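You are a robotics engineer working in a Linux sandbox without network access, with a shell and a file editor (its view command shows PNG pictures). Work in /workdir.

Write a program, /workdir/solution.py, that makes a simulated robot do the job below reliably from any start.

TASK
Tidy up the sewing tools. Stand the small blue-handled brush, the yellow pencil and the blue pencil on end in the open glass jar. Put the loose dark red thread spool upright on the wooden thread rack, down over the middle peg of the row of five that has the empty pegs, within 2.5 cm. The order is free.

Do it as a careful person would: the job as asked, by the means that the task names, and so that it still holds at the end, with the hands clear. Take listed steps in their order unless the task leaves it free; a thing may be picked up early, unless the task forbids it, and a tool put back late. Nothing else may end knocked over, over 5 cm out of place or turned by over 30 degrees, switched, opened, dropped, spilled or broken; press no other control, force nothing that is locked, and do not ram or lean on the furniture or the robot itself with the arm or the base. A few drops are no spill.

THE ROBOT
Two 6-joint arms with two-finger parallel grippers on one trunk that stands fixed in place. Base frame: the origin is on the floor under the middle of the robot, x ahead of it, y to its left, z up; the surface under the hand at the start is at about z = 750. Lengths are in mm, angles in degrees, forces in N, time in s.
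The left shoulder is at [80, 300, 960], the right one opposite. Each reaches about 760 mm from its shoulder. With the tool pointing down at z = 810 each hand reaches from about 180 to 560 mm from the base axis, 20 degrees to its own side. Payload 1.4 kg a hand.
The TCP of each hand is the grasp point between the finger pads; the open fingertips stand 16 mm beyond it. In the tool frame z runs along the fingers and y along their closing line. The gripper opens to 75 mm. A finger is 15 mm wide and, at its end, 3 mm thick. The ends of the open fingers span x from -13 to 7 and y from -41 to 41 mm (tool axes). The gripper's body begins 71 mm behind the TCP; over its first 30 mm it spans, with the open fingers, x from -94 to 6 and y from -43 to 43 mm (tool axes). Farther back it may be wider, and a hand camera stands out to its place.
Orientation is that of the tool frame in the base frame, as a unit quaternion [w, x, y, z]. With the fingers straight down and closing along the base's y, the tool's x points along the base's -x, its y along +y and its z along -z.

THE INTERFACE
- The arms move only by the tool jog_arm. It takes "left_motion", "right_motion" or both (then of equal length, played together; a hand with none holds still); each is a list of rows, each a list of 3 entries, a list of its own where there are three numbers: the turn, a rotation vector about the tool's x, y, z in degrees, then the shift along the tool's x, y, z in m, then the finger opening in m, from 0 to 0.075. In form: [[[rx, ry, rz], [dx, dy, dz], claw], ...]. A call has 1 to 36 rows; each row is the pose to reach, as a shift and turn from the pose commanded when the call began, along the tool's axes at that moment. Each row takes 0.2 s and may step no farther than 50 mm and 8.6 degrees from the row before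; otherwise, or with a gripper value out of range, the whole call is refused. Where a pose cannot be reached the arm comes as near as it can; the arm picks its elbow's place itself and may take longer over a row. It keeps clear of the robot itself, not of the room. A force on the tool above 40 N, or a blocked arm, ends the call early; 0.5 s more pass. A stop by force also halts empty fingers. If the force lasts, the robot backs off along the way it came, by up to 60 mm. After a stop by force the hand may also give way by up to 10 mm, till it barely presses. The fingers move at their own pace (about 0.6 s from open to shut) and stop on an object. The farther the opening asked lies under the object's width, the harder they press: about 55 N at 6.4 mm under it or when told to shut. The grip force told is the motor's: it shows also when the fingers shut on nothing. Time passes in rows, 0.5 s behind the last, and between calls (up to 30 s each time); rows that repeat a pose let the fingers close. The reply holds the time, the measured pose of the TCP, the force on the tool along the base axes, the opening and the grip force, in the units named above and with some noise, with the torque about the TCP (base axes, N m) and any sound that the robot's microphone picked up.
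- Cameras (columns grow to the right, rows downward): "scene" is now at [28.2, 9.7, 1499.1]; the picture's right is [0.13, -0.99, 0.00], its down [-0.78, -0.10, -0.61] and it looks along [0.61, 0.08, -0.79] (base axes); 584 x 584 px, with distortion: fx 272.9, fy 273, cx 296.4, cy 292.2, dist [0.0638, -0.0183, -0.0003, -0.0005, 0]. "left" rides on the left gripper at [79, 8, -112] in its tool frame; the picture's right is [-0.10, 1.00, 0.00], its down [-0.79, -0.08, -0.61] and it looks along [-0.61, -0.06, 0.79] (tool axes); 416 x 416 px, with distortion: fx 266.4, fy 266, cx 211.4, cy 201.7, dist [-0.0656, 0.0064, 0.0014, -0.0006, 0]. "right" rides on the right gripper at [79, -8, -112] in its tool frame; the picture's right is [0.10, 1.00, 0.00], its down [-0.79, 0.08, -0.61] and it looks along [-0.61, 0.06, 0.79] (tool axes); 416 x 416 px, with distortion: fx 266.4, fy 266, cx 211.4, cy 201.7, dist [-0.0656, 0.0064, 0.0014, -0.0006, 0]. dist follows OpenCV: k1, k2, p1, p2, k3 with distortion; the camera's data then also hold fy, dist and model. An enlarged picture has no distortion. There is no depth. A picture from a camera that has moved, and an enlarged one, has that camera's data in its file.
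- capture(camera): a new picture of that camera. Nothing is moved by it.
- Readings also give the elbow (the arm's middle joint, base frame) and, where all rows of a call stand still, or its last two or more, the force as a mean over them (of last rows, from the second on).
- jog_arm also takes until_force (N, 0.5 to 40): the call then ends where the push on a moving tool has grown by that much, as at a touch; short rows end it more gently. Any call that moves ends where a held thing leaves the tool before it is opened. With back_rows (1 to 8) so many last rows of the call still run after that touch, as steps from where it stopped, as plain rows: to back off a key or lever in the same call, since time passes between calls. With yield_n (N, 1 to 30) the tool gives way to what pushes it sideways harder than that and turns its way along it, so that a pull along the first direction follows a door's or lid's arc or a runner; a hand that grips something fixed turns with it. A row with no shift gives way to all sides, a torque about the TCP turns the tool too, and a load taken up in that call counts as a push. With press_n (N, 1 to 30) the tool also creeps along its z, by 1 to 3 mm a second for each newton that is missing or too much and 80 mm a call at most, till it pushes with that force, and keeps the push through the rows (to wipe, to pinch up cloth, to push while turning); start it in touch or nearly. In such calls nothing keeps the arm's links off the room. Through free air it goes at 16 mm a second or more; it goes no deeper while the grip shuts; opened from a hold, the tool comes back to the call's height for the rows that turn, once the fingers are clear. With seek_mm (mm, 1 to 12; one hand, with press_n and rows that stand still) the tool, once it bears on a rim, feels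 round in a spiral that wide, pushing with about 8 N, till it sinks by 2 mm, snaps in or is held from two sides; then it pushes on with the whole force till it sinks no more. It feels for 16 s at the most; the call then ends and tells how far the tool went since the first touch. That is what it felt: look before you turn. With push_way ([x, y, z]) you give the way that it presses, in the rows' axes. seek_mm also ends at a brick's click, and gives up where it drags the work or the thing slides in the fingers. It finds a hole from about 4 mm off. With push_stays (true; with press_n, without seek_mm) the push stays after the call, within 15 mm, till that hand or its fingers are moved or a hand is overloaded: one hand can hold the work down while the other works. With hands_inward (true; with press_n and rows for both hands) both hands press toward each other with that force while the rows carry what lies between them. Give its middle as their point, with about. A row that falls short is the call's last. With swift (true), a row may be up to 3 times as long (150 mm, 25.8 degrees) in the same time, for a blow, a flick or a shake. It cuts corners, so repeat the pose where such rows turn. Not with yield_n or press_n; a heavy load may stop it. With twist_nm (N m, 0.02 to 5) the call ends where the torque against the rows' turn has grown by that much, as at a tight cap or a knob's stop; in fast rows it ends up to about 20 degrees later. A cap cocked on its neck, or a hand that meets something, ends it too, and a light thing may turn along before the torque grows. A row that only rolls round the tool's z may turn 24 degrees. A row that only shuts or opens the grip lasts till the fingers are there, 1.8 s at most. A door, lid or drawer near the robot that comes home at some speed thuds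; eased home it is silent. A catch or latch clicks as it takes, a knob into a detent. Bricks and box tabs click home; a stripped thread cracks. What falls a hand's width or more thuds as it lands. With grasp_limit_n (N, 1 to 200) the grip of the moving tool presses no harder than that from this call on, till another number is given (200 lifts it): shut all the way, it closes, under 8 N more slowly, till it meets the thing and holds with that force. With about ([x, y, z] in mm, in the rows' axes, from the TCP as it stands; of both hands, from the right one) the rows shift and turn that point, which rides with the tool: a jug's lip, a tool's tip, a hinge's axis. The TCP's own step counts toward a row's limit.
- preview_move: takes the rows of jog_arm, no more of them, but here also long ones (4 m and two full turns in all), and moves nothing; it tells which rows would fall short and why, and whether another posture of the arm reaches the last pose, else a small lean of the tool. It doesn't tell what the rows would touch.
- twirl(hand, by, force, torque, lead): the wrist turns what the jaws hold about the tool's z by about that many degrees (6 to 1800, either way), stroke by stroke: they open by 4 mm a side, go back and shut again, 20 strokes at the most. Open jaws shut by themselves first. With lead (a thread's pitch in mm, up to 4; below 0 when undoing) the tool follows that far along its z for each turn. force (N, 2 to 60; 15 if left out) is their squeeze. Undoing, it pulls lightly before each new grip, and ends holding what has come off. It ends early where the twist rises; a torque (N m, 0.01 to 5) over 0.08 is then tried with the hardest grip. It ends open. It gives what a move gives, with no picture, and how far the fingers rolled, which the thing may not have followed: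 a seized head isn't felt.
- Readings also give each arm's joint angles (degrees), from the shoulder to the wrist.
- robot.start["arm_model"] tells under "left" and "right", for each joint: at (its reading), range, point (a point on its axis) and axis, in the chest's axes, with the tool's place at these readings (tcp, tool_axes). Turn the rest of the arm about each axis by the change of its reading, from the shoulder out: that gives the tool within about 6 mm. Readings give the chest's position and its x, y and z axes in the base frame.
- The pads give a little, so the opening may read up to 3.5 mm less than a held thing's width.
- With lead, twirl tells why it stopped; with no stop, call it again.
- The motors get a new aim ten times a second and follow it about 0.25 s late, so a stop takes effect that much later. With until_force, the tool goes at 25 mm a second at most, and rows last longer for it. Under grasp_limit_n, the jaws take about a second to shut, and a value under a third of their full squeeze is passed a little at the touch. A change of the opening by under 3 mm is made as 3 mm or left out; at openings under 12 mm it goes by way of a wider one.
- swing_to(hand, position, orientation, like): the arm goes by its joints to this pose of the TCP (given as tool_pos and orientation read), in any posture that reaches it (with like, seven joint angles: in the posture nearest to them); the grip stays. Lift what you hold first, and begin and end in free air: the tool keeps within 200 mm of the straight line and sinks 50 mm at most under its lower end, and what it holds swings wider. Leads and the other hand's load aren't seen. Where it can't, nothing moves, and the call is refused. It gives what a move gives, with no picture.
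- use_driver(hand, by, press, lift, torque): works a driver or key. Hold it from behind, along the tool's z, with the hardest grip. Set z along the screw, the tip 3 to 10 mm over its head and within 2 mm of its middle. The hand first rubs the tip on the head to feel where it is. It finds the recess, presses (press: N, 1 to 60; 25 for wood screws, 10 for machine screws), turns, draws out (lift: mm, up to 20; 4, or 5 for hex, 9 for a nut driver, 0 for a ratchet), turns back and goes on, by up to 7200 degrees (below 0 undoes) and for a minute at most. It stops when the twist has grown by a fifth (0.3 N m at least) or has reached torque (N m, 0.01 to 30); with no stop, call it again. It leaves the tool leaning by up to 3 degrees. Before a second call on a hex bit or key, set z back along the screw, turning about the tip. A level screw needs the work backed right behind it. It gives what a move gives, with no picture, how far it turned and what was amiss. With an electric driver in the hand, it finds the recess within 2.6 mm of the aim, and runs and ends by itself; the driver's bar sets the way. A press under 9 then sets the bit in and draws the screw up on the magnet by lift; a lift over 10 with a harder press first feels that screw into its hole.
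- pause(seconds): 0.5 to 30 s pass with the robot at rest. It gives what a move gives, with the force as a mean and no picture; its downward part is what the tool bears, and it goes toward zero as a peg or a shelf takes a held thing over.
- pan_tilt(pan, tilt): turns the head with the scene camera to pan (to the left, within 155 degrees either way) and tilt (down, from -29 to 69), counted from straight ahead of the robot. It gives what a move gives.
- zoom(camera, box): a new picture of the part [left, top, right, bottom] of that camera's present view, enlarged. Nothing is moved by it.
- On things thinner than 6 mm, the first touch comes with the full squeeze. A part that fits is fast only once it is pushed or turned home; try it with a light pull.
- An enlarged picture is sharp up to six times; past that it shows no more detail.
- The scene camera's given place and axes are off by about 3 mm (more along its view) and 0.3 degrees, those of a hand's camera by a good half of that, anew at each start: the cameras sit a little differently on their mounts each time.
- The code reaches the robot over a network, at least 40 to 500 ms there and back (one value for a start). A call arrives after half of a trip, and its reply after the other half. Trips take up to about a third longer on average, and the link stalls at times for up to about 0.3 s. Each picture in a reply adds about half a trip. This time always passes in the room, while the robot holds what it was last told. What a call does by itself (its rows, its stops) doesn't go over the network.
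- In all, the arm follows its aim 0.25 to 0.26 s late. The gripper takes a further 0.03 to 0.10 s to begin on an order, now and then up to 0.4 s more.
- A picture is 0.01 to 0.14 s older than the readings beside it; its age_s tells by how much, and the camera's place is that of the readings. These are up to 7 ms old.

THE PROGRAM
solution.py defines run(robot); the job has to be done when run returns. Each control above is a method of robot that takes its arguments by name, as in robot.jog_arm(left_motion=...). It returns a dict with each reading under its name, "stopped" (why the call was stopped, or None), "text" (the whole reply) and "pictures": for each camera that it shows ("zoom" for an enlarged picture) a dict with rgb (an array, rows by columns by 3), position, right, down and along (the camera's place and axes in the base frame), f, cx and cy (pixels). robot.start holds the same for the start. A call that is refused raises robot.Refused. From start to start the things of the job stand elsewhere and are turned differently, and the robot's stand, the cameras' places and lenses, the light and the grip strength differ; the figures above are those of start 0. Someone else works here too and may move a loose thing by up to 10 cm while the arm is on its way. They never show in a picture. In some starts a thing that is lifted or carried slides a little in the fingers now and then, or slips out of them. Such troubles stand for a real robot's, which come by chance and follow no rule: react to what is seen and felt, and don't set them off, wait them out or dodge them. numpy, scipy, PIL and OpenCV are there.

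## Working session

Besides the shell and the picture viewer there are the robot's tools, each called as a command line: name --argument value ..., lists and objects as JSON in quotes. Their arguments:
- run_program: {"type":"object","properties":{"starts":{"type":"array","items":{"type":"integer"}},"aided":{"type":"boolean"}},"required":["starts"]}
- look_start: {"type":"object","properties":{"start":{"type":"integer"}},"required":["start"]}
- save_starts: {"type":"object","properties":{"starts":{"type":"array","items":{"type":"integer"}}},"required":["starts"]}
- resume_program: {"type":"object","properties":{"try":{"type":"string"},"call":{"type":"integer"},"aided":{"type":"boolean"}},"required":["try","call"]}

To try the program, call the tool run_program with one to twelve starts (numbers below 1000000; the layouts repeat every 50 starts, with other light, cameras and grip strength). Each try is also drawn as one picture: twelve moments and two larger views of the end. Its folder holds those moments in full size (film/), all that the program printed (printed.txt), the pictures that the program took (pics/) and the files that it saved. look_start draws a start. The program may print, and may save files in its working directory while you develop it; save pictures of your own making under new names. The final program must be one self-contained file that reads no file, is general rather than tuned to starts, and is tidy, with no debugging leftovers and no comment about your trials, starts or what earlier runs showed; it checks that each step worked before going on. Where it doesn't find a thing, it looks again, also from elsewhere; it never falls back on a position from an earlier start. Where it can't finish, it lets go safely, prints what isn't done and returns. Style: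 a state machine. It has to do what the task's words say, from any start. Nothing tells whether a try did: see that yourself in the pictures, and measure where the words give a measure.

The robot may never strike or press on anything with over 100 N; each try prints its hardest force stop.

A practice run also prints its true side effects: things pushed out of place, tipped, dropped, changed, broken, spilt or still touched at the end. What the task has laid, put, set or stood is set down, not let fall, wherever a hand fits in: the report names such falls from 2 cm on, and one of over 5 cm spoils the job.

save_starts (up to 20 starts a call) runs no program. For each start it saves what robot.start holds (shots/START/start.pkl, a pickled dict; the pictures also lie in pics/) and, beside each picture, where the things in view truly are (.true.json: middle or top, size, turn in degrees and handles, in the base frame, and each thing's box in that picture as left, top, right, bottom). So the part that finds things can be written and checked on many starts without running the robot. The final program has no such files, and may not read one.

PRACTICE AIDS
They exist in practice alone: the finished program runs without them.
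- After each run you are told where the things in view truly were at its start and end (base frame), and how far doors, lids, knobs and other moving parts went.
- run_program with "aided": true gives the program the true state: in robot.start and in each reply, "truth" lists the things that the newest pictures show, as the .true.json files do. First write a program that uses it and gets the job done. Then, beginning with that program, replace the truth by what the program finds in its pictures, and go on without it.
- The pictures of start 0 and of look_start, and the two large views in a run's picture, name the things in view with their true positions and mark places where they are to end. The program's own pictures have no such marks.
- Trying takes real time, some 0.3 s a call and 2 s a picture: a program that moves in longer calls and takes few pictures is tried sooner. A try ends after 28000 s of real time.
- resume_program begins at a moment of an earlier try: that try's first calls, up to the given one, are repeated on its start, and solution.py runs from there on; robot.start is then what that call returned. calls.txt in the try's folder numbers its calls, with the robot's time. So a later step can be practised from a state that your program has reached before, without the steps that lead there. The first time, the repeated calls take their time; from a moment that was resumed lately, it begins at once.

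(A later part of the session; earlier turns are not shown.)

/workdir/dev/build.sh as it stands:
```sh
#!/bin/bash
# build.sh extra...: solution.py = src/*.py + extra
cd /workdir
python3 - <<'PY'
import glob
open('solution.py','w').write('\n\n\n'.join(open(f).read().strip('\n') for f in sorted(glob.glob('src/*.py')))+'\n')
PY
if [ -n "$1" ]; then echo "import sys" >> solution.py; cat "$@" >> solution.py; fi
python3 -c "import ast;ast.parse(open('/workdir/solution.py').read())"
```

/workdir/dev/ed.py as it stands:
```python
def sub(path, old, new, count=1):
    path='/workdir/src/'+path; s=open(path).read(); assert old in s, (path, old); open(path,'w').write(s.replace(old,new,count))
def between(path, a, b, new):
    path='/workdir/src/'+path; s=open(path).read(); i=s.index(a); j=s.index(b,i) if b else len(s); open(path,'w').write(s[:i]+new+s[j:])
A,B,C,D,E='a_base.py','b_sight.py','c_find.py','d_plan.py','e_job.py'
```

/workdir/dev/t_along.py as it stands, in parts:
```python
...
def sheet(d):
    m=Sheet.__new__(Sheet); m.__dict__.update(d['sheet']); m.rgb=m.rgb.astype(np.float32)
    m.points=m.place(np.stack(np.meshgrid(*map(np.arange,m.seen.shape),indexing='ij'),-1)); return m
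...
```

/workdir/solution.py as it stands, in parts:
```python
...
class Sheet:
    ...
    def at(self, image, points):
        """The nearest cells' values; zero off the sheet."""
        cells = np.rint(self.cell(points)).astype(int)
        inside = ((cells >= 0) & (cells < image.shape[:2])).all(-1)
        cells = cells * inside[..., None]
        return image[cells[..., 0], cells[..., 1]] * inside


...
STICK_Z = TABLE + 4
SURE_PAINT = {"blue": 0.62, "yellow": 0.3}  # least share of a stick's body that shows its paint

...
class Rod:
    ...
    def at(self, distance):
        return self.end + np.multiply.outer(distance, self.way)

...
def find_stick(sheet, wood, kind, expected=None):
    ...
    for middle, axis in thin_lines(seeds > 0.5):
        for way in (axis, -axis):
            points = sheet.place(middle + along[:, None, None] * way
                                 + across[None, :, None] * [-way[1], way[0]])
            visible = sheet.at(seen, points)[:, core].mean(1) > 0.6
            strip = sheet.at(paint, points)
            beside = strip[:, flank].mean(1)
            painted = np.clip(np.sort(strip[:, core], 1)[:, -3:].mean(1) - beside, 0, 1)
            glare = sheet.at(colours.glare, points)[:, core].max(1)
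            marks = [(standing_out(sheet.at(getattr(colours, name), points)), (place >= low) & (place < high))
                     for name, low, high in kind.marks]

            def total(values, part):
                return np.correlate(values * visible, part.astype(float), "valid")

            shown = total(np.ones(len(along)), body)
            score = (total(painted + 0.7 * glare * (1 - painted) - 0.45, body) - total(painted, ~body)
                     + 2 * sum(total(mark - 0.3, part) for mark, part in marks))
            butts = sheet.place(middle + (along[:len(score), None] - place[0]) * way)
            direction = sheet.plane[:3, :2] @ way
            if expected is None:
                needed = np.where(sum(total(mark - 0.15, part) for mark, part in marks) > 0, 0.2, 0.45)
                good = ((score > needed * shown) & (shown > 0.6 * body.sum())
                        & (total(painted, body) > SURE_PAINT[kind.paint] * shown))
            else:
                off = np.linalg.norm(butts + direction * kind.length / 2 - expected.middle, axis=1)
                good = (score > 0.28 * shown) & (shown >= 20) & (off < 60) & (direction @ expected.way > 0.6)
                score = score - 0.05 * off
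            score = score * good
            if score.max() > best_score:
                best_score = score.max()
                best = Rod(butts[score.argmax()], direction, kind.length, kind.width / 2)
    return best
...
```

```bash
cd /workdir && python3 - <<'PY'
exec(open('dev/ed.py').read())
sub(C,'''            glare = sheet.at(colours.glare, points)[:, core].max(1)
''','''            shine = sheet.at(colours.glare, points)[:, core]
            glare, filled = shine.max(1), np.maximum(strip[:, core], shine).mean(1)
''')
sub(C,'''                good = ((score > needed * shown) & (shown > 0.6 * body.sum())
                        & (total(painted, body) > SURE_PAINT[kind.paint] * shown))
''','''                sure = np.minimum(total(painted, body), total(filled, body)) > SURE_PAINT[kind.paint] * shown
                good = sure & (score > needed * shown) & (shown > 0.6 * body.sum())
''')
sub(C,'''# least share of a stick's body that shows its paint''','''# least share of a stick's length and width that shows paint''')
PY
dev/build.sh; awk 'length>110{print FILENAME": "FNR}' solution.py; cd dev && python3 t_140.py | cut -c1-80 && python3 t_along.py | grep -v "^   " | cut -c1-200; sed -n '/^def find_stick/,/^    return best/p' ../solution.py
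```

```text
6 old [ 337. -203.  754.] new (array([ 337., -203.,  754.]), array([-0.98, -0.21
43 old [ 337. -203.  754.] new (array([ 337., -203.,  754.]), array([-0.98, -0.2
77 old [ 694. -306.  754.] new None
92 old [ 694. -306.  754.] new None
109 old [ 694. -306.  754.] new None
126 old [ 695. -306.  754.] new None
br missed []
  far []
yp missed [('013_start13', 0), ('013_start13', 1)]
  far [('014_start22', 0, 86, -246), ('014_start22', 1, 86, -246), ('019_start38', 0, 207, -244), ('019_start38', 1, 207, -244)]
bp missed []
  far []
def find_stick(sheet, wood, kind, expected=None):
    """The stick of that kind that lies in the sheet's plane, from its butt, or None.

    With an expected place, a part of the stick is enough, provided it lies near that place.
    """
    colours = Colours(sheet.rgb, wood)
    seen = shrink(sheet.seen, 2)
    paint = getattr(colours, kind.paint) * seen
    along, across = np.arange(-220, 221), np.arange(-11, 12)
    core, flank = abs(across) <= 3, abs(across) >= 9
    place = np.arange(-25, kind.length + 25)
    body = (place >= kind.painted[0]) & (place < kind.painted[1])

    def standing_out(strip):
        return np.maximum(strip[:, core].mean(1) - strip[:, abs(across) == 11].max(1), 0)

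    best, best_score = None, 0.0
    seeds = paint if expected is None else np.maximum(paint, colours.glare * seen)
    for middle, axis in thin_lines(seeds > 0.5):
        for way in (axis, -axis):
            points = sheet.place(middle + along[:, None, None] * way
                                 + across[None, :, None] * [-way[1], way[0]])
            visible = sheet.at(seen, points)[:, core].mean(1) > 0.6
            strip = sheet.at(paint, points)
            beside = strip[:, flank].mean(1)
            painted = np.clip(np.sort(strip[:, core], 1)[:, -3:].mean(1) - beside, 0, 1)
            shine = sheet.at(colours.glare, points)[:, core]
            glare, filled = shine.max(1), np.maximum(strip[:, core], shine).mean(1)
            marks = [(standing_out(sheet.at(getattr(colours, name), points)), (place >= low) & (place < high))
                     for name, low, high in kind.marks]

            def total(values, part):
                return np.correlate(values * visible, part.astype(float), "valid")

            shown = total(np.ones(len(along)), body)
            score = (total(painted + 0.7 * glare * (1 - painted) - 0.45, body) - total(painted, ~body)
                     + 2 * sum(total(mark - 0.3, part) for mark, part in marks))
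            butts = sheet.place(middle + (along[:len(score), None] - place[0]) * way)
            direction = sheet.plane[:3, :2] @ way
            if expected is None:
                needed = np.where(sum(total(mark - 0.15, part) for mark, part in marks) > 0, 0.2, 0.45)
                sure = np.minimum(total(painted, body), total(filled, body)) > SURE_PAINT[kind.paint] * shown
                good = sure & (score > needed * shown) & (shown > 0.6 * body.sum())
            else:
                off = np.linalg.norm(butts + direction * kind.length / 2 - expected.middle, axis=1)
                good = (score > 0.28 * shown) & (shown >= 20) & (off < 60) & (direction @ expected.way > 0.6)
                score = score - 0.05 * off
            score = score * good
            if score.max() > best_score:
                best_score = score.max()
                best = Rod(butts[score.argmax()], direction, kind.length, kind.width / 2)
    return best
```

run_program --starts '[140,102,252,207,226,246,290,245,247,213,238,222]' --aided false

```text
start 140: the program ran to its end; ended at 342 s after 181 calls; force stops 0; side effects: none; picture: runs/024_start140/film.png
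truly, at the start (base frame, mm): lint brush middle [336.0, -205.0, 753.0], turned -168.0 degrees; button jar middle [649.0, -295.0, 796.0], turned 57.0 degrees; pencil middle [443.0, -105.0, 754.0], turned -16.0 degrees; pencil middle [485.0, -408.0, 754.0], turned -78.0 degrees; thread spool middle [500.0, 210.0, 778.0], turned 90.0 degrees; free thread peg top [498.0, 70.0, 762.0], turned -90.0 degrees; thread spool middle [420.0, 450.0, 778.0], turned 90.0 degrees; thread spool middle [542.0, 150.0, 790.0], turned 129.0 degrees; thread spool middle [420.0, 550.0, 778.0], turned 90.0 degrees; thread spool middle [542.0, 110.0, 790.0], turned 46.0 degrees; thread spool middle [498.0, -10.0, 790.0], turned -61.0 degrees; thread spool middle [542.0, 70.0, 790.0], turned -161.0 degrees; thread spool middle [542.0, -10.0, 790.0], turned -136.0 degrees; thread stand middle [520.0, 70.0, 773.0], turned -90.0 degrees; thread spool middle [542.0, 30.0, 790.0], turned -27.0 degrees
truly, at the end (base frame, mm): lint brush middle [658.0, -304.0, 807.0], turned -173.0 degrees; button jar middle [649.0, -295.0, 796.0], turned 57.0 degrees; pencil middle [664.0, -286.0, 835.0], turned 4.0 degrees; pencil middle [661.0, -293.0, 829.0], turned 177.0 degrees; thread spool middle [499.0, 71.0, 790.0], turned 90.0 degrees; free thread peg top [498.0, 70.0, 762.0], turned -90.0 degrees; thread spool middle [420.0, 450.0, 778.0], turned 90.0 degrees; thread spool middle [420.0, 550.0, 778.0], turned 90.0 degrees
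truly, parts that move: handwheel turns from 0 (shut) to 360 (open) degrees: 0 at the start, 0 to 0 on the way, 0 at the end; stitch dial turns from 0 (shut) to 180 (open) degrees: 0 at the start, 0 to 0 on the way, 0 at the end; stitch length dial turns from 0 (shut) to 240 (open) degrees: 150 at the start, 150 to 150 on the way, 150 at the end; winder spindle turns from 0 (shut) to 360 (open) degrees: -0 at the start, -0 to -0 on the way, -0 at the end; red clip jaw turns from 0 (shut) to 32 (open) degrees: -0 at the start, -0 to -0 on the way, -0 at the end; bobbin box lid turns from 0 (shut) to 120 (open) degrees: -0 at the start, -0 to -0 on the way, -0 at the end; green clip jaw turns from 0 (shut) to 32 (open) degrees: -0 at the start, -0 to -0 on the way, -0 at the end
All four things are in their places.

start 102: the program ran to its end; ended at 304 s after 174 calls; force stops 0; side effects: none; picture: runs/024_start102/film.png
truly, at the start (base frame, mm): lint brush middle [333.0, -77.0, 753.0], turned 42.0 degrees; button jar middle [652.0, -204.0, 796.0], turned 175.0 degrees; pencil middle [416.0, 17.0, 754.0], turned -106.0 degrees; pencil middle [502.0, -355.0, 754.0], turned -9.0 degrees; thread spool middle [500.0, 260.0, 778.0], turned 90.0 degrees; free thread peg top [498.0, 120.0, 762.0], turned -90.0 degrees; thread spool middle [420.0, 500.0, 778.0], turned 90.0 degrees; thread spool middle [542.0, 200.0, 790.0], turned 129.0 degrees; thread spool middle [542.0, 160.0, 790.0], turned 46.0 degrees; thread spool middle [498.0, 40.0, 790.0], turned -61.0 degrees; thread spool middle [542.0, 120.0, 790.0], turned -161.0 degrees; thread stand middle [520.0, 120.0, 773.0], turned -90.0 degrees; thread spool middle [542.0, 80.0,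 790.0], turned -27.0 degrees; thread spool middle [420.0, 600.0, 778.0], turned 90.0 degrees; thread spool middle [542.0, 40.0, 790.0], turned -136.0 degrees; bobbin middle [618.0, 135.0, 760.0], turned 90.0 degrees
truly, at the end (base frame, mm): lint brush middle [655.0, -194.0, 807.0], turned 40.0 degrees; button jar middle [652.0, -204.0, 796.0], turned 176.0 degrees; pencil middle [660.0, -202.0, 832.0], turned -140.0 degrees; pencil middle [666.0, -199.0, 832.0], turned 53.0 degrees; thread spool middle [499.0, 120.0, 790.0], turned 89.0 degrees; free thread peg top [498.0, 120.0, 762.0], turned -90.0 degrees; thread spool middle [420.0, 500.0, 778.0], turned 90.0 degrees; thread spool middle [420.0, 600.0, 778.0], turned 90.0 degrees; monitor middle [535.0, -780.0, 962.0], turned 90.0 degrees
truly, parts that move: bobbin box lid turns from 0 (shut) to 120 (open) degrees: -0 at the start, -0 to -0 on the way, -0 at the end; remote button one slides from 0 (shut) to 2 (open) mm: -0 at the start, -0 to -0 on the way, -0 at the end; remote button two slides from 0 (shut) to 2 (open) mm: -0 at the start, -0 to -0 on the way, -0 at the end; handwheel turns from 0 (shut) to 360 (open) degrees: 0 at the start, 0 to 0 on the way, 0 at the end; stitch length dial turns from 0 (shut) to 240 (open) degrees: 150 at the start, 150 to 150 on the way, 150 at the end; remote back button slides from 0 (shut) to 2 (open) mm: -0 at the start, -0 to -0 on the way, -0 at the end; remote next button slides from 0 (shut) to 2 (open) mm: -0 at the start, -0 to -0 on the way, -0 at the end; remote ok button slides from 0 (shut) to 2 (open) mm: -0 at the start, -0 to -0 on the way, -0 at the end
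Setback in confirm: the spool isn't seen where it was
All four things are in their places.

start 252: the program ran to its end; ended at 365 s after 160 calls; force stops 0; side effects: none; picture: runs/024_start252/film.png
truly, at the start (base frame, mm): lint brush middle [333.0, -77.0, 753.0], turned 42.0 degrees; button jar middle [652.0, -204.0, 796.0], turned 175.0 degrees; pencil middle [416.0, 17.0, 754.0], turned -106.0 degrees; pencil middle [502.0, -355.0, 754.0], turned -9.0 degrees; thread spool middle [500.0, 260.0, 778.0], turned 90.0 degrees; free thread peg top [498.0, 120.0, 762.0], turned -90.0 degrees; thread spool middle [420.0, 500.0, 778.0], turned 90.0 degrees; thread spool middle [542.0, 200.0, 790.0], turned 129.0 degrees; thread spool middle [542.0, 160.0, 790.0], turned 46.0 degrees; thread spool middle [542.0, 120.0, 790.0], turned -161.0 degrees; thread stand middle [520.0, 120.0, 773.0], turned -90.0 degrees; thread spool middle [498.0, 40.0, 790.0], turned -61.0 degrees; thread spool middle [542.0, 80.0, 790.0], turned -27.0 degrees; thread spool middle [420.0, 600.0, 778.0], turned 90.0 degrees; thread spool middle [542.0, 40.0, 790.0], turned -136.0 degrees
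truly, at the end (base frame, mm): lint brush middle [658.0, -194.0, 806.0], turned 40.0 degrees; button jar middle [652.0, -204.0, 796.0], turned 176.0 degrees; pencil middle [665.0, -207.0, 830.0], turned -168.0 degrees; pencil middle [669.0, -197.0, 836.0], turned 49.0 degrees; thread spool middle [497.0, 120.0, 790.0], turned 90.0 degrees; free thread peg top [498.0, 120.0, 762.0], turned -90.0 degrees; thread spool middle [420.0, 500.0, 778.0], turned 90.0 degrees; thread spool middle [420.0, 600.0, 778.0], turned 90.0 degrees; monitor middle [535.0, -780.0, 962.0], turned 90.0 degrees
truly, parts that move: remote button two slides from 0 (shut) to 2 (open) mm: -0 at the start, -0 to -0 on the way, -0 at the end; bobbin box lid turns from 0 (shut) to 120 (open) degrees: -0 at the start, -0 to -0 on the way, -0 at the end; remote button one slides from 0 (shut) to 2 (open) mm: -0 at the start, -0 to -0 on the way, -0 at the end; stitch dial turns from 0 (shut) to 180 (open) degrees: 0 at the start, 0 to 0 on the way, 0 at the end; handwheel turns from 0 (shut) to 360 (open) degrees: 0 at the start, 0 to 0 on the way, 0 at the end; stitch length dial turns from 0 (shut) to 240 (open) degrees: 150 at the start, 150 to 150 on the way, 150 at the end; remote back button slides from 0 (shut) to 2 (open) mm: -0 at the start, -0 to -0 on the way, -0 at the end; remote next button slides from 0 (shut) to 2 (open) mm: -0 at the start, -0 to -0 on the way, -0 at the end
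All four things are in their places.

start 207: the program ran to its end; ended at 355 s after 183 calls; force stops 0; side effects: none; picture: runs/024_start207/film.png
truly, at the start (base frame, mm): lint brush middle [356.0, -70.0, 753.0], turned 2.0 degrees; button jar middle [587.0, -197.0, 796.0], turned -78.0 degrees; pencil middle [401.0, -34.0, 754.0], turned -174.0 degrees; pencil middle [443.0, -282.0, 754.0], turned -19.0 degrees; thread spool middle [500.0, 260.0, 778.0], turned 90.0 degrees; free thread peg top [498.0, 120.0, 762.0], turned -90.0 degrees; thread spool middle [420.0, 500.0, 778.0], turned 90.0 degrees; thread spool middle [542.0, 200.0, 790.0], turned 129.0 degrees; thread spool middle [542.0, 160.0, 790.0], turned 46.0 degrees; thread spool middle [542.0, 120.0, 790.0], turned -161.0 degrees; thread spool middle [498.0, 40.0, 790.0], turned -61.0 degrees; thread stand middle [520.0, 120.0, 773.0], turned -90.0 degrees; button middle [573.0, -200.0, 756.0], turned -135.0 degrees; thread spool middle [542.0, 80.0, 790.0], turned -27.0 degrees; thread spool middle [420.0, 600.0, 778.0], turned 90.0 degrees; button middle [591.0, -184.0, 756.0], turned -85.0 degrees
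truly, at the end (base frame, mm): lint brush middle [583.0, -198.0, 800.0], turned 177.0 degrees; button jar middle [587.0, -197.0, 796.0], turned -78.0 degrees; pencil middle [599.0, -190.0, 830.0], turned 175.0 degrees; pencil middle [600.0, -209.0, 833.0], turned 12.0 degrees; thread spool middle [498.0, 120.0, 790.0], turned 90.0 degrees; free thread peg top [498.0, 120.0, 762.0], turned -90.0 degrees; thread spool middle [420.0, 500.0, 778.0], turned 90.0 degrees; thread spool middle [420.0, 600.0, 778.0], turned 90.0 degrees; monitor middle [535.0, -780.0, 962.0], turned 90.0 degrees
truly, parts that move: bobbin box lid turns from 0 (shut) to 120 (open) degrees: -0 at the start, -0 to -0 on the way, -0 at the end; remote button one slides from 0 (shut) to 2 (open) mm: -0 at the start, -0 to -0 on the way, -0 at the end; remote button two slides from 0 (shut) to 2 (open) mm: -0 at the start, -0 to -0 on the way, -0 at the end; red clip jaw turns from 0 (shut) to 32 (open) degrees: -0 at the start, -0 to -0 on the way, -0 at the end; handwheel turns from 0 (shut) to 360 (open) degrees: 0 at the start, 0 to 0 on the way, 0 at the end; remote back button slides from 0 (shut) to 2 (open) mm: -0 at the start, -0 to -0 on the way, -0 at the end; remote next button slides from 0 (shut) to 2 (open) mm: -0 at the start, -0 to -0 on the way, -0 at the end
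All four things are in their places.

start 226: the program ran to its end; ended at 437 s after 227 calls; force stops 0; side effects: none; picture: runs/024_start226/film.png
truly, at the start (base frame, mm): lint brush middle [531.0, -145.0, 753.0], turned 7.0 degrees; button jar middle [642.0, -197.0, 796.0], turned -10.0 degrees; pencil middle [479.0, -98.0, 754.0], turned 10.0 degrees; pencil middle [600.0, -301.0, 754.0], turned 28.0 degrees; thread spool middle [550.0, 210.0, 778.0], turned 90.0 degrees; free thread peg top [548.0, 70.0, 762.0], turned -90.0 degrees; thread spool middle [470.0, 450.0, 778.0], turned 90.0 degrees; thread spool middle [592.0, 150.0, 790.0], turned 129.0 degrees; thread spool middle [470.0, 550.0, 778.0], turned 90.0 degrees; thread spool middle [592.0, 110.0, 790.0], turned 46.0 degrees; thread stand middle [570.0, 70.0, 773.0], turned -90.0 degrees; thread spool middle [592.0, 70.0, 790.0], turned -161.0 degrees; thread spool middle [592.0, 30.0, 790.0], turned -27.0 degrees; thread spool middle [548.0, -10.0, 790.0], turned -61.0 degrees; thread spool middle [592.0, -10.0, 790.0], turned -136.0 degrees; bobbin box lid middle [681.0, 55.0, 772.0], turned to -0.0 degrees (shut 0.0, open 120.0)
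truly, at the end (base frame, mm): lint brush middle [645.0, -189.0, 807.0], turned 37.0 degrees; button jar middle [642.0, -197.0, 796.0], turned -9.0 degrees; pencil middle [650.0, -209.0, 831.0], turned -22.0 degrees; pencil middle [655.0, -193.0, 831.0], turned 42.0 degrees; thread spool middle [547.0, 70.0, 790.0], turned 90.0 degrees; free thread peg top [548.0, 70.0, 762.0], turned -90.0 degrees; thread spool middle [470.0, 450.0, 778.0], turned 90.0 degrees; thread spool middle [470.0, 550.0, 778.0], turned 90.0 degrees; monitor power button middle [415.0, -795.0, 888.0], slid to -0.0 (shut 0.0, open 2.0)
truly, parts that move: bobbin box lid turns from 0 (shut) to 120 (open) degrees: -0 at the start, -0 to -0 on the way, -0 at the end; monitor power button slides from 0 (shut) to 2 (open) mm: -0 at the start, -0 to -0 on the way, -0 at the end
All four things are in their places.

start 246: the program ran to its end; ended at 354 s after 186 calls; force stops 0; side effects: none; picture: runs/024_start246/film.png
truly, at the start (base frame, mm): lint brush middle [335.0, -143.0, 753.0], turned 47.0 degrees; button jar middle [630.0, -139.0, 796.0], turned -175.0 degrees; pencil middle [471.0, -55.0, 754.0], turned 90.0 degrees; pencil middle [521.0, -290.0, 754.0], turned 8.0 degrees; thread spool middle [500.0, 260.0, 778.0], turned 90.0 degrees; free thread peg top [498.0, 120.0, 762.0], turned -90.0 degrees; thread spool middle [420.0, 500.0, 778.0], turned 90.0 degrees; thread spool middle [542.0, 200.0, 790.0], turned 129.0 degrees; thread spool middle [542.0, 160.0, 790.0], turned 46.0 degrees; thread spool middle [498.0, 40.0, 790.0], turned -61.0 degrees; thread spool middle [542.0, 120.0, 790.0], turned -161.0 degrees; thread stand middle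 [520.0, 120.0, 773.0], turned -90.0 degrees; thread spool middle [542.0, 80.0, 790.0], turned -27.0 degrees; thread spool middle [420.0, 600.0, 778.0], turned 90.0 degrees; thread spool middle [542.0, 40.0, 790.0], turned -136.0 degrees; bobbin middle [618.0, 135.0, 760.0], turned 90.0 degrees
truly, at the end (base frame, mm): lint brush middle [638.0, -137.0, 807.0], turned 30.0 degrees; button jar middle [630.0, -139.0, 796.0], turned -175.0 degrees; pencil middle [635.0, -127.0, 830.0], turned -106.0 degrees; pencil middle [629.0, -119.0, 841.0], turned 74.0 degrees; thread spool middle [498.0, 120.0, 790.0], turned 90.0 degrees; free thread peg top [498.0, 120.0, 762.0], turned -90.0 degrees; thread spool middle [420.0, 500.0, 778.0], turned 90.0 degrees; thread spool middle [420.0, 600.0, 778.0], turned 90.0 degrees; monitor middle [535.0, -780.0, 962.0], turned 90.0 degrees
truly, parts that move: bobbin box lid turns from 0 (shut) to 120 (open) degrees: -0 at the start, -0 to -0 on the way, -0 at the end; remote button two slides from 0 (shut) to 2 (open) mm: -0 at the start, -0 to -0 on the way, -0 at the end; remote button one slides from 0 (shut) to 2 (open) mm: -0 at the start, -0 to -0 on the way, -0 at the end; red clip jaw turns from 0 (shut) to 32 (open) degrees: -0 at the start, -0 to -0 on the way, -0 at the end
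All four things are in their places.

start 290: the program ran to its end; ended at 320 s after 177 calls; force stops 0; side effects: none; picture: runs/024_start290/film.png
truly, at the start (base frame, mm): lint brush middle [336.0, -205.0, 753.0], turned -168.0 degrees; button jar middle [649.0, -295.0, 796.0], turned 57.0 degrees; pencil middle [443.0, -105.0, 754.0], turned -16.0 degrees; pencil middle [485.0, -408.0, 754.0], turned -78.0 degrees; thread spool middle [500.0, 210.0, 778.0], turned 90.0 degrees; free thread peg top [498.0, 70.0, 762.0], turned -90.0 degrees; thread spool middle [420.0, 450.0, 778.0], turned 90.0 degrees; thread spool middle [542.0, 150.0, 790.0], turned 129.0 degrees; thread spool middle [420.0, 550.0, 778.0], turned 90.0 degrees; thread spool middle [542.0, 110.0, 790.0], turned 46.0 degrees; thread spool middle [498.0, -10.0, 790.0], turned -61.0 degrees; thread spool middle [542.0, 70.0, 790.0], turned -161.0 degrees; thread spool middle [542.0, -10.0, 790.0], turned -136.0 degrees; thread stand middle [520.0, 70.0, 773.0], turned -90.0 degrees; thread spool middle [542.0, 30.0, 790.0], turned -27.0 degrees; button middle [637.0, -302.0, 756.0], turned 51.0 degrees
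truly, at the end (base frame, mm): lint brush middle [655.0, -285.0, 804.0], turned -139.0 degrees; button jar middle [649.0, -295.0, 796.0], turned 57.0 degrees; pencil middle [658.0, -307.0, 832.0], turned -17.0 degrees; pencil middle [662.0, -292.0, 830.0], turned -135.0 degrees; thread spool middle [497.0, 71.0, 790.0], turned 90.0 degrees; free thread peg top [498.0, 70.0, 762.0], turned -90.0 degrees; thread spool middle [420.0, 450.0, 778.0], turned 90.0 degrees; thread spool middle [420.0, 550.0, 778.0], turned 90.0 degrees
truly, parts that move: handwheel turns from 0 (shut) to 360 (open) degrees: 0 at the start, 0 to 0 on the way, 0 at the end; stitch dial turns from 0 (shut) to 180 (open) degrees: 0 at the start, 0 to 0 on the way, 0 at the end; stitch length dial turns from 0 (shut) to 240 (open) degrees: 150 at the start, 150 to 150 on the way, 150 at the end; winder spindle turns from 0 (shut) to 360 (open) degrees: -0 at the start, -0 to -0 on the way, -0 at the end; red clip jaw turns from 0 (shut) to 32 (open) degrees: -0 at the start, -0 to -0 on the way, -0 at the end; bobbin box lid turns from 0 (shut) to 120 (open) degrees: -0 at the start, -0 to -0 on the way, -0 at the end
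Setback in confirm: the yellow pencil isn't seen where it was
All four things are in their places.

start 245: the program ran to its end; ended at 396 s after 188 calls; force stops 0; side effects: none; picture: runs/024_start245/film.png
truly, at the start (base frame, mm): lint brush middle [444.0, -131.0, 753.0], turned -162.0 degrees; button jar middle [592.0, -120.0, 796.0], turned 129.0 degrees; pencil middle [383.0, 39.0, 754.0], turned 1.0 degrees; pencil middle [520.0, -317.0, 754.0], turned 114.0 degrees; free thread peg top [498.0, 170.0, 762.0], turned -90.0 degrees; button middle [594.0, -134.0, 756.0], turned 123.0 degrees; button middle [579.0, -115.0, 756.0], turned 126.0 degrees; button middle [603.0, -111.0, 756.0], turned 72.0 degrees; remote control middle [625.0, -490.0, 759.0], turned -142.0 degrees; thread spool middle [498.0, 90.0, 790.0], turned -61.0 degrees; thread spool middle [542.0, 130.0, 790.0], turned -27.0 degrees; thread spool middle [542.0, 90.0, 790.0], turned -136.0 degrees; thread spool middle [542.0, 170.0, 790.0], turned -161.0 degrees; thread stand middle [520.0, 170.0, 773.0], turned -90.0 degrees; thread spool middle [542.0, 210.0, 790.0], turned 46.0 degrees; thread spool middle [542.0, 250.0, 790.0], turned 129.0 degrees
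truly, at the end (base frame, mm): lint brush middle [603.0, -118.0, 807.0], turned 44.0 degrees; button jar middle [592.0, -120.0, 796.0], turned 129.0 degrees; pencil middle [607.0, -126.0, 834.0], turned -2.0 degrees; pencil middle [597.0, -106.0, 832.0], turned 35.0 degrees; thread spool middle [498.0, 171.0, 790.0], turned 90.0 degrees; free thread peg top [498.0, 170.0, 762.0], turned -90.0 degrees; monitor power button middle [365.0, -695.0, 888.0], slid to -0.0 (shut 0.0, open 2.0); thread spool middle [420.0, 550.0, 778.0], turned 90.0 degrees; thread spool middle [420.0, 650.0, 778.0], turned 90.0 degrees; monitor middle [535.0, -730.0, 962.0], turned 90.0 degrees; thread spool middle [542.0, 250.0, 790.0], turned 129.0 degrees
truly, parts that move: remote button two slides from 0 (shut) to 2 (open) mm: -0 at the start, -0 to -0 on the way, -0 at the end; bobbin box lid turns from 0 (shut) to 120 (open) degrees: -0 at the start, -0 to -0 on the way, -0 at the end; handwheel turns from 0 (shut) to 360 (open) degrees: 0 at the start, 0 to 0 on the way, 0 at the end; remote next button slides from 0 (shut) to 2 (open) mm: -0 at the start, -0 to -0 on the way, -0 at the end; remote ok button slides from 0 (shut) to 2 (open) mm: -0 at the start, -0 to -0 on the way, -0 at the end; red clip jaw turns from 0 (shut) to 32 (open) degrees: -0 at the start, -0 to -0 on the way, -0 at the end; power switch turns from -14 (shut) to 14 (open) degrees: 14 at the start, 14 to 14 on the way, 14 at the end; monitor power button slides from 0 (shut) to 2 (open) mm: -0 at the start, -0 to -0 on the way, -0 at the end
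All four things are in their places.

start 247: the program ran to its end; ended at 349 s after 177 calls; force stops 0; side effects: none; picture: runs/024_start247/film.png
truly, at the start (base frame, mm): lint brush middle [444.0, -240.0, 753.0], turned -161.0 degrees; button jar middle [603.0, -250.0, 796.0], turned -159.0 degrees; pencil middle [471.0, -105.0, 754.0], turned 90.0 degrees; pencil middle [498.0, -393.0, 754.0], turned -162.0 degrees; thread spool middle [500.0, 210.0, 778.0], turned 90.0 degrees; free thread peg top [498.0, 70.0, 762.0], turned -90.0 degrees; thread spool middle [420.0, 450.0, 778.0], turned 90.0 degrees; thread spool middle [498.0, -10.0, 790.0], turned -61.0 degrees; thread spool middle [542.0, 150.0, 790.0], turned 129.0 degrees; thread spool middle [420.0, 550.0, 778.0], turned 90.0 degrees; thread spool middle [542.0, -10.0, 790.0], turned -136.0 degrees; thread spool middle [542.0, 110.0, 790.0], turned 46.0 degrees; thread spool middle [542.0, 30.0, 790.0], turned -27.0 degrees; thread spool middle [542.0, 70.0, 790.0], turned -161.0 degrees; thread stand middle [520.0, 70.0, 773.0], turned -90.0 degrees; button middle [598.0, -237.0, 756.0], turned 144.0 degrees
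truly, at the end (base frame, mm): lint brush middle [612.0, -248.0, 807.0], turned -4.0 degrees; button jar middle [603.0, -250.0, 796.0], turned -159.0 degrees; pencil middle [613.0, -249.0, 832.0], turned -133.0 degrees; pencil middle [612.0, -241.0, 830.0], turned -156.0 degrees; thread spool middle [497.0, 69.0, 790.0], turned 91.0 degrees; free thread peg top [498.0, 70.0, 762.0], turned -90.0 degrees; thread spool middle [420.0, 450.0, 778.0], turned 90.0 degrees; thread spool middle [420.0, 550.0, 778.0], turned 90.0 degrees
truly, parts that move: handwheel turns from 0 (shut) to 360 (open) degrees: 0 at the start, 0 to 0 on the way, 0 at the end; red clip jaw turns from 0 (shut) to 32 (open) degrees: -0 at the start, -0 to -0 on the way, -0 at the end; power switch turns from -14 (shut) to 14 (open) degrees: 14 at the start, 14 to 14 on the way, 14 at the end; stitch dial turns from 0 (shut) to 180 (open) degrees: 0 at the start, 0 to 0 on the way, 0 at the end; bobbin box lid turns from 0 (shut) to 120 (open) degrees: -0 at the start, -0 to -0 on the way, -0 at the end
All four things are in their places.

start 213: the program ran to its end; ended at 343 s after 179 calls; force stops 0; side effects: none; picture: runs/024_start213/film.png
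truly, at the start (base frame, mm): lint brush middle [519.0, -64.0, 753.0], turned 147.0 degrees; button jar middle [561.0, -213.0, 796.0], turned 178.0 degrees; pencil middle [387.0, -105.0, 754.0], turned -98.0 degrees; pencil middle [497.0, -290.0, 754.0], turned -177.0 degrees; thread spool middle [500.0, 260.0, 778.0], turned 90.0 degrees; free thread peg top [498.0, 120.0, 762.0], turned -90.0 degrees; thread spool middle [420.0, 500.0, 778.0], turned 90.0 degrees; thread spool middle [542.0, 200.0, 790.0], turned 129.0 degrees; thread spool middle [542.0, 160.0, 790.0], turned 46.0 degrees; thread spool middle [542.0, 120.0, 790.0], turned -161.0 degrees; button middle [549.0, -220.0, 756.0], turned 175.0 degrees; thread spool middle [498.0, 40.0, 790.0], turned -61.0 degrees; thread stand middle [520.0, 120.0, 773.0], turned -90.0 degrees; button middle [561.0, -199.0, 756.0], turned 121.0 degrees; thread spool middle [542.0, 80.0, 790.0], turned -27.0 degrees; button middle [573.0, -220.0, 756.0], turned 172.0 degrees
truly, at the end (base frame, mm): lint brush middle [569.0, -207.0, 807.0], turned 84.0 degrees; button jar middle [561.0, -213.0, 796.0], turned 178.0 degrees; pencil middle [567.0, -221.0, 832.0], turned 165.0 degrees; pencil middle [574.0, -210.0, 831.0], turned 31.0 degrees; thread spool middle [497.0, 120.0, 790.0], turned 90.0 degrees; free thread peg top [498.0, 120.0, 762.0], turned -90.0 degrees; thread spool middle [420.0, 500.0, 778.0], turned 90.0 degrees; thread spool middle [420.0, 600.0, 778.0], turned 90.0 degrees; monitor middle [535.0, -780.0, 962.0], turned 90.0 degrees
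truly, parts that move: bobbin box lid turns from 0 (shut) to 120 (open) degrees: -0 at the start, -0 to -0 on the way, -0 at the end; remote button two slides from 0 (shut) to 2 (open) mm: -0 at the start, -0 to -0 on the way, -0 at the end; remote button one slides from 0 (shut) to 2 (open) mm: -0 at the start, -0 to -0 on the way, -0 at the end; handwheel turns from 0 (shut) to 360 (open) degrees: 0 at the start, 0 to 0 on the way, 0 at the end; stitch dial turns from 0 (shut) to 180 (open) degrees: 0 at the start, 0 to 0 on the way, 0 at the end
All four things are in their places.

start 238: the program ran to its end; ended at 392 s after 186 calls; force stops 0; side effects: none; picture: runs/024_start238/film.png
truly, at the start (base frame, mm): lint brush middle [393.0, -78.0, 753.0], turned 8.0 degrees; button jar middle [471.0, -155.0, 796.0], turned -89.0 degrees; pencil middle [375.0, 25.0, 754.0], turned -25.0 degrees; pencil middle [509.0, -265.0, 754.0], turned -15.0 degrees; thread spool middle [500.0, 260.0, 778.0], turned 90.0 degrees; free thread peg top [498.0, 120.0, 762.0], turned -90.0 degrees; thread spool middle [542.0, 200.0, 790.0], turned 129.0 degrees; button middle [478.0, -167.0, 756.0], turned -91.0 degrees; button middle [457.0, -155.0, 756.0], turned -145.0 degrees; button middle [478.0, -143.0, 756.0], turned -95.0 degrees; thread spool middle [542.0, 160.0, 790.0], turned 46.0 degrees; thread spool middle [420.0, 500.0, 778.0], turned 90.0 degrees; thread spool middle [542.0, 120.0, 790.0], turned -161.0 degrees; thread stand middle [520.0, 120.0, 773.0], turned -90.0 degrees; thread spool middle [542.0, 80.0, 790.0], turned -27.0 degrees; thread spool middle [498.0, 40.0, 790.0], turned -61.0 degrees
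truly, at the end (base frame, mm): lint brush middle [484.0, -156.0, 805.0], turned 164.0 degrees; button jar middle [471.0, -155.0, 796.0], turned -89.0 degrees; pencil middle [476.0, -169.0, 831.0], turned 146.0 degrees; pencil middle [483.0, -149.0, 831.0], turned 42.0 degrees; thread spool middle [498.0, 119.0, 790.0], turned 91.0 degrees; free thread peg top [497.0, 120.0, 762.0], turned -90.0 degrees; thread spool middle [420.0, 500.0, 778.0], turned 90.0 degrees; thread spool middle [420.0, 600.0, 778.0], turned 90.0 degrees; monitor middle [535.0, -780.0, 962.0], turned 90.0 degrees
truly, parts that move: remote button two slides from 0 (shut) to 2 (open) mm: -0 at the start, -0 to -0 on the way, -0 at the end; bobbin box lid turns from 0 (shut) to 120 (open) degrees: -0 at the start, -0 to -0 on the way, -0 at the end; remote button one slides from 0 (shut) to 2 (open) mm: -0 at the start, -0 to -0 on the way, -0 at the end
All four things are in their places.

start 222: the program ran to its end; ended at 404 s after 179 calls; force stops 0; side effects: none; picture: runs/024_start222/film.png
truly, at the start (base frame, mm): lint brush middle [415.0, -86.0, 753.0], turned 139.0 degrees; button jar middle [678.0, -167.0, 796.0], turned -121.0 degrees; pencil middle [521.0, -55.0, 754.0], turned 90.0 degrees; pencil middle [561.0, -312.0, 754.0], turned -11.0 degrees; thread spool middle [550.0, 260.0, 778.0], turned 90.0 degrees; free thread peg top [548.0, 120.0, 762.0], turned -90.0 degrees; thread spool middle [470.0, 500.0, 778.0], turned 90.0 degrees; thread spool middle [592.0, 200.0, 790.0], turned 129.0 degrees; thread spool middle [592.0, 160.0, 790.0], turned 46.0 degrees; thread stand middle [570.0, 120.0, 773.0], turned -90.0 degrees; thread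 spool middle [592.0, 120.0, 790.0], turned -161.0 degrees; thread spool middle [592.0, 80.0, 790.0], turned -27.0 degrees; thread spool middle [548.0, 40.0, 790.0], turned -61.0 degrees; thread spool middle [592.0, 40.0, 790.0], turned -136.0 degrees; bobbin middle [668.0, 135.0, 760.0], turned 90.0 degrees; bobbin middle [668.0, 105.0, 760.0], turned 90.0 degrees
truly, at the end (base frame, mm): lint brush middle [684.0, -162.0, 806.0], turned 50.0 degrees; button jar middle [678.0, -167.0, 796.0], turned -121.0 degrees; pencil middle [685.0, -179.0, 831.0], turned 161.0 degrees; pencil middle [693.0, -168.0, 832.0], turned 28.0 degrees; thread spool middle [548.0, 121.0, 790.0], turned 90.0 degrees; free thread peg top [548.0, 120.0, 762.0], turned -90.0 degrees; thread spool middle [470.0, 500.0, 778.0], turned 90.0 degrees; thread spool middle [470.0, 600.0, 778.0], turned 90.0 degrees; monitor power button middle [415.0, -745.0, 888.0], slid to -0.0 (shut 0.0, open 2.0)
truly, parts that move: bobbin box lid turns from 0 (shut) to 120 (open) degrees: -0 at the start, -0 to -0 on the way, -0 at the end; remote button two slides from 0 (shut) to 2 (open) mm: -0 at the start, -0 to -0 on the way, -0 at the end; red clip jaw turns from 0 (shut) to 32 (open) degrees: -0 at the start, -0 to -0 on the way, -0 at the end; remote button one slides from 0 (shut) to 2 (open) mm: -0 at the start, -0 to -0 on the way, -0 at the end; remote back button slides from 0 (shut) to 2 (open) mm: -0 at the start, -0 to -0 on the way, -0 at the end; remote next button slides from 0 (shut) to 2 (open) mm: -0 at the start, -0 to -0 on the way, -0 at the end; remote ok button slides from 0 (shut) to 2 (open) mm: -0 at the start, -0 to -0 on the way, -0 at the end; stitch dial turns from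 0 (shut) to 180 (open) degrees: 0 at the start, 0 to 0 on the way, 0 at the end
All four things are in their places.
```

```bash
cd /workdir && python3 dev/ends.py 024; cmp solution.py runs/024_start222/solution.py && echo same; wc -l solution.py; python3 -c "import ast;ast.parse(open('solution.py').read());print('ok')"; grep -n "open(\|truth\|pickle\|imwrite\|imread" solution.py | head
```

```text
same
1849 solution.py
ok
```

```bash
cd /workdir && for d in runs/024_*; do echo "== $d"; cat $d/printed.txt | tail -n 12; done
```

```text
== runs/024_start102
Setback in confirm: the spool isn't seen where it was
All four things are in their places.
== runs/024_start140
All four things are in their places.
== runs/024_start207
All four things are in their places.
== runs/024_start213
All four things are in their places.
== runs/024_start222
All four things are in their places.
== runs/024_start226
All four things are in their places.
== runs/024_start238
All four things are in their places.
== runs/024_start245
All four things are in their places.
== runs/024_start246
All four things are in their places.
== runs/024_start247
All four things are in their places.
== runs/024_start252
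All four things are in their places.
== runs/024_start290
Setback in confirm: the yellow pencil isn't seen where it was
All four things are in their places.
```

View /workdir/dev/ends_024.png

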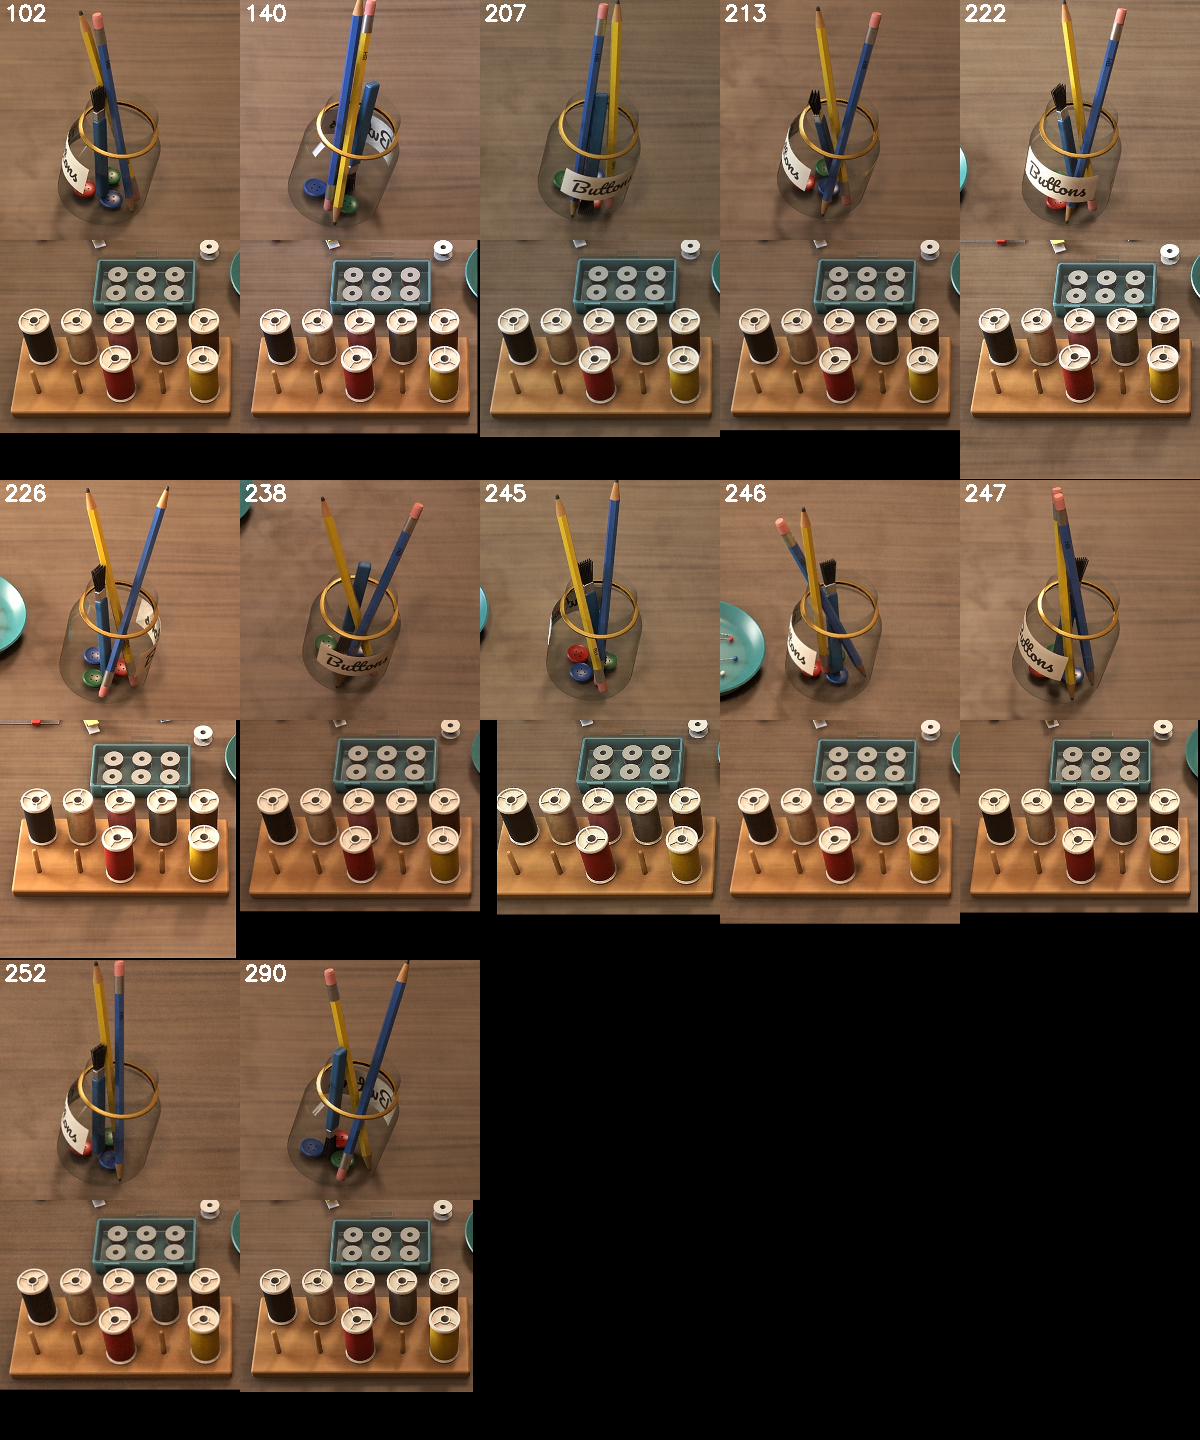

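```bash
cd /workdir && timeout 500 python3 dev/t_surveys.py runs/024_start102 runs/024_start290 2>&1 | tail -n 40; ls runs/024_start102
```

```text
runs/024_start102 ["Setback in confirm: the spool isn't seen where it was"]
   6 {'br': (336, -80), 'yp': (509, -358), 'bp': (418, 11), 'sp': (502, 255)}
   43 {'br': (337, -79), 'yp': (508, -358), 'bp': (419, 12), 'sp': (502, 254)}
   77 {'br': (717, -216), 'yp': (508, -358), 'bp': (419, 12), 'sp': (502, 254)}
   112 {'br': (711, -213), 'yp': None, 'bp': (419, 12), 'sp': (502, 255)}
   147 {'br': (712, -214), 'yp': None, 'bp': None, 'sp': (502, 255)}
   161 {'br': (712, -214), 'yp': None, 'bp': None, 'sp': (548, 314)}
   195 {'br': (713, -214), 'yp': None, 'bp': None, 'sp': None}
runs/024_start290 ["Setback in confirm: the yellow pencil isn't seen where it was"]
   6 {'br': (336, -205), 'yp': (486, -410), 'bp': (446, -106), 'sp': (500, 208)}
   43 {'br': (336, -205), 'yp': (486, -411), 'bp': (446, -106), 'sp': (500, 208)}
   85 {'br': None, 'yp': (486, -411), 'bp': (446, -106), 'sp': (500, 208)}
   102 {'br': None, 'yp': (549, -414), 'bp': (446, -106), 'sp': (500, 208)}
   136 {'br': None, 'yp': None, 'bp': (446, -106), 'sp': (500, 208)}
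   168 {'br': (806, -373), 'yp': None, 'bp': (702, -330), 'sp': (500, 208)}
   198 {'br': (806, -374), 'yp': None, 'bp': (703, -330), 'sp': None}
calls.txt
film
film.png
pics
printed.txt
solution.py
```

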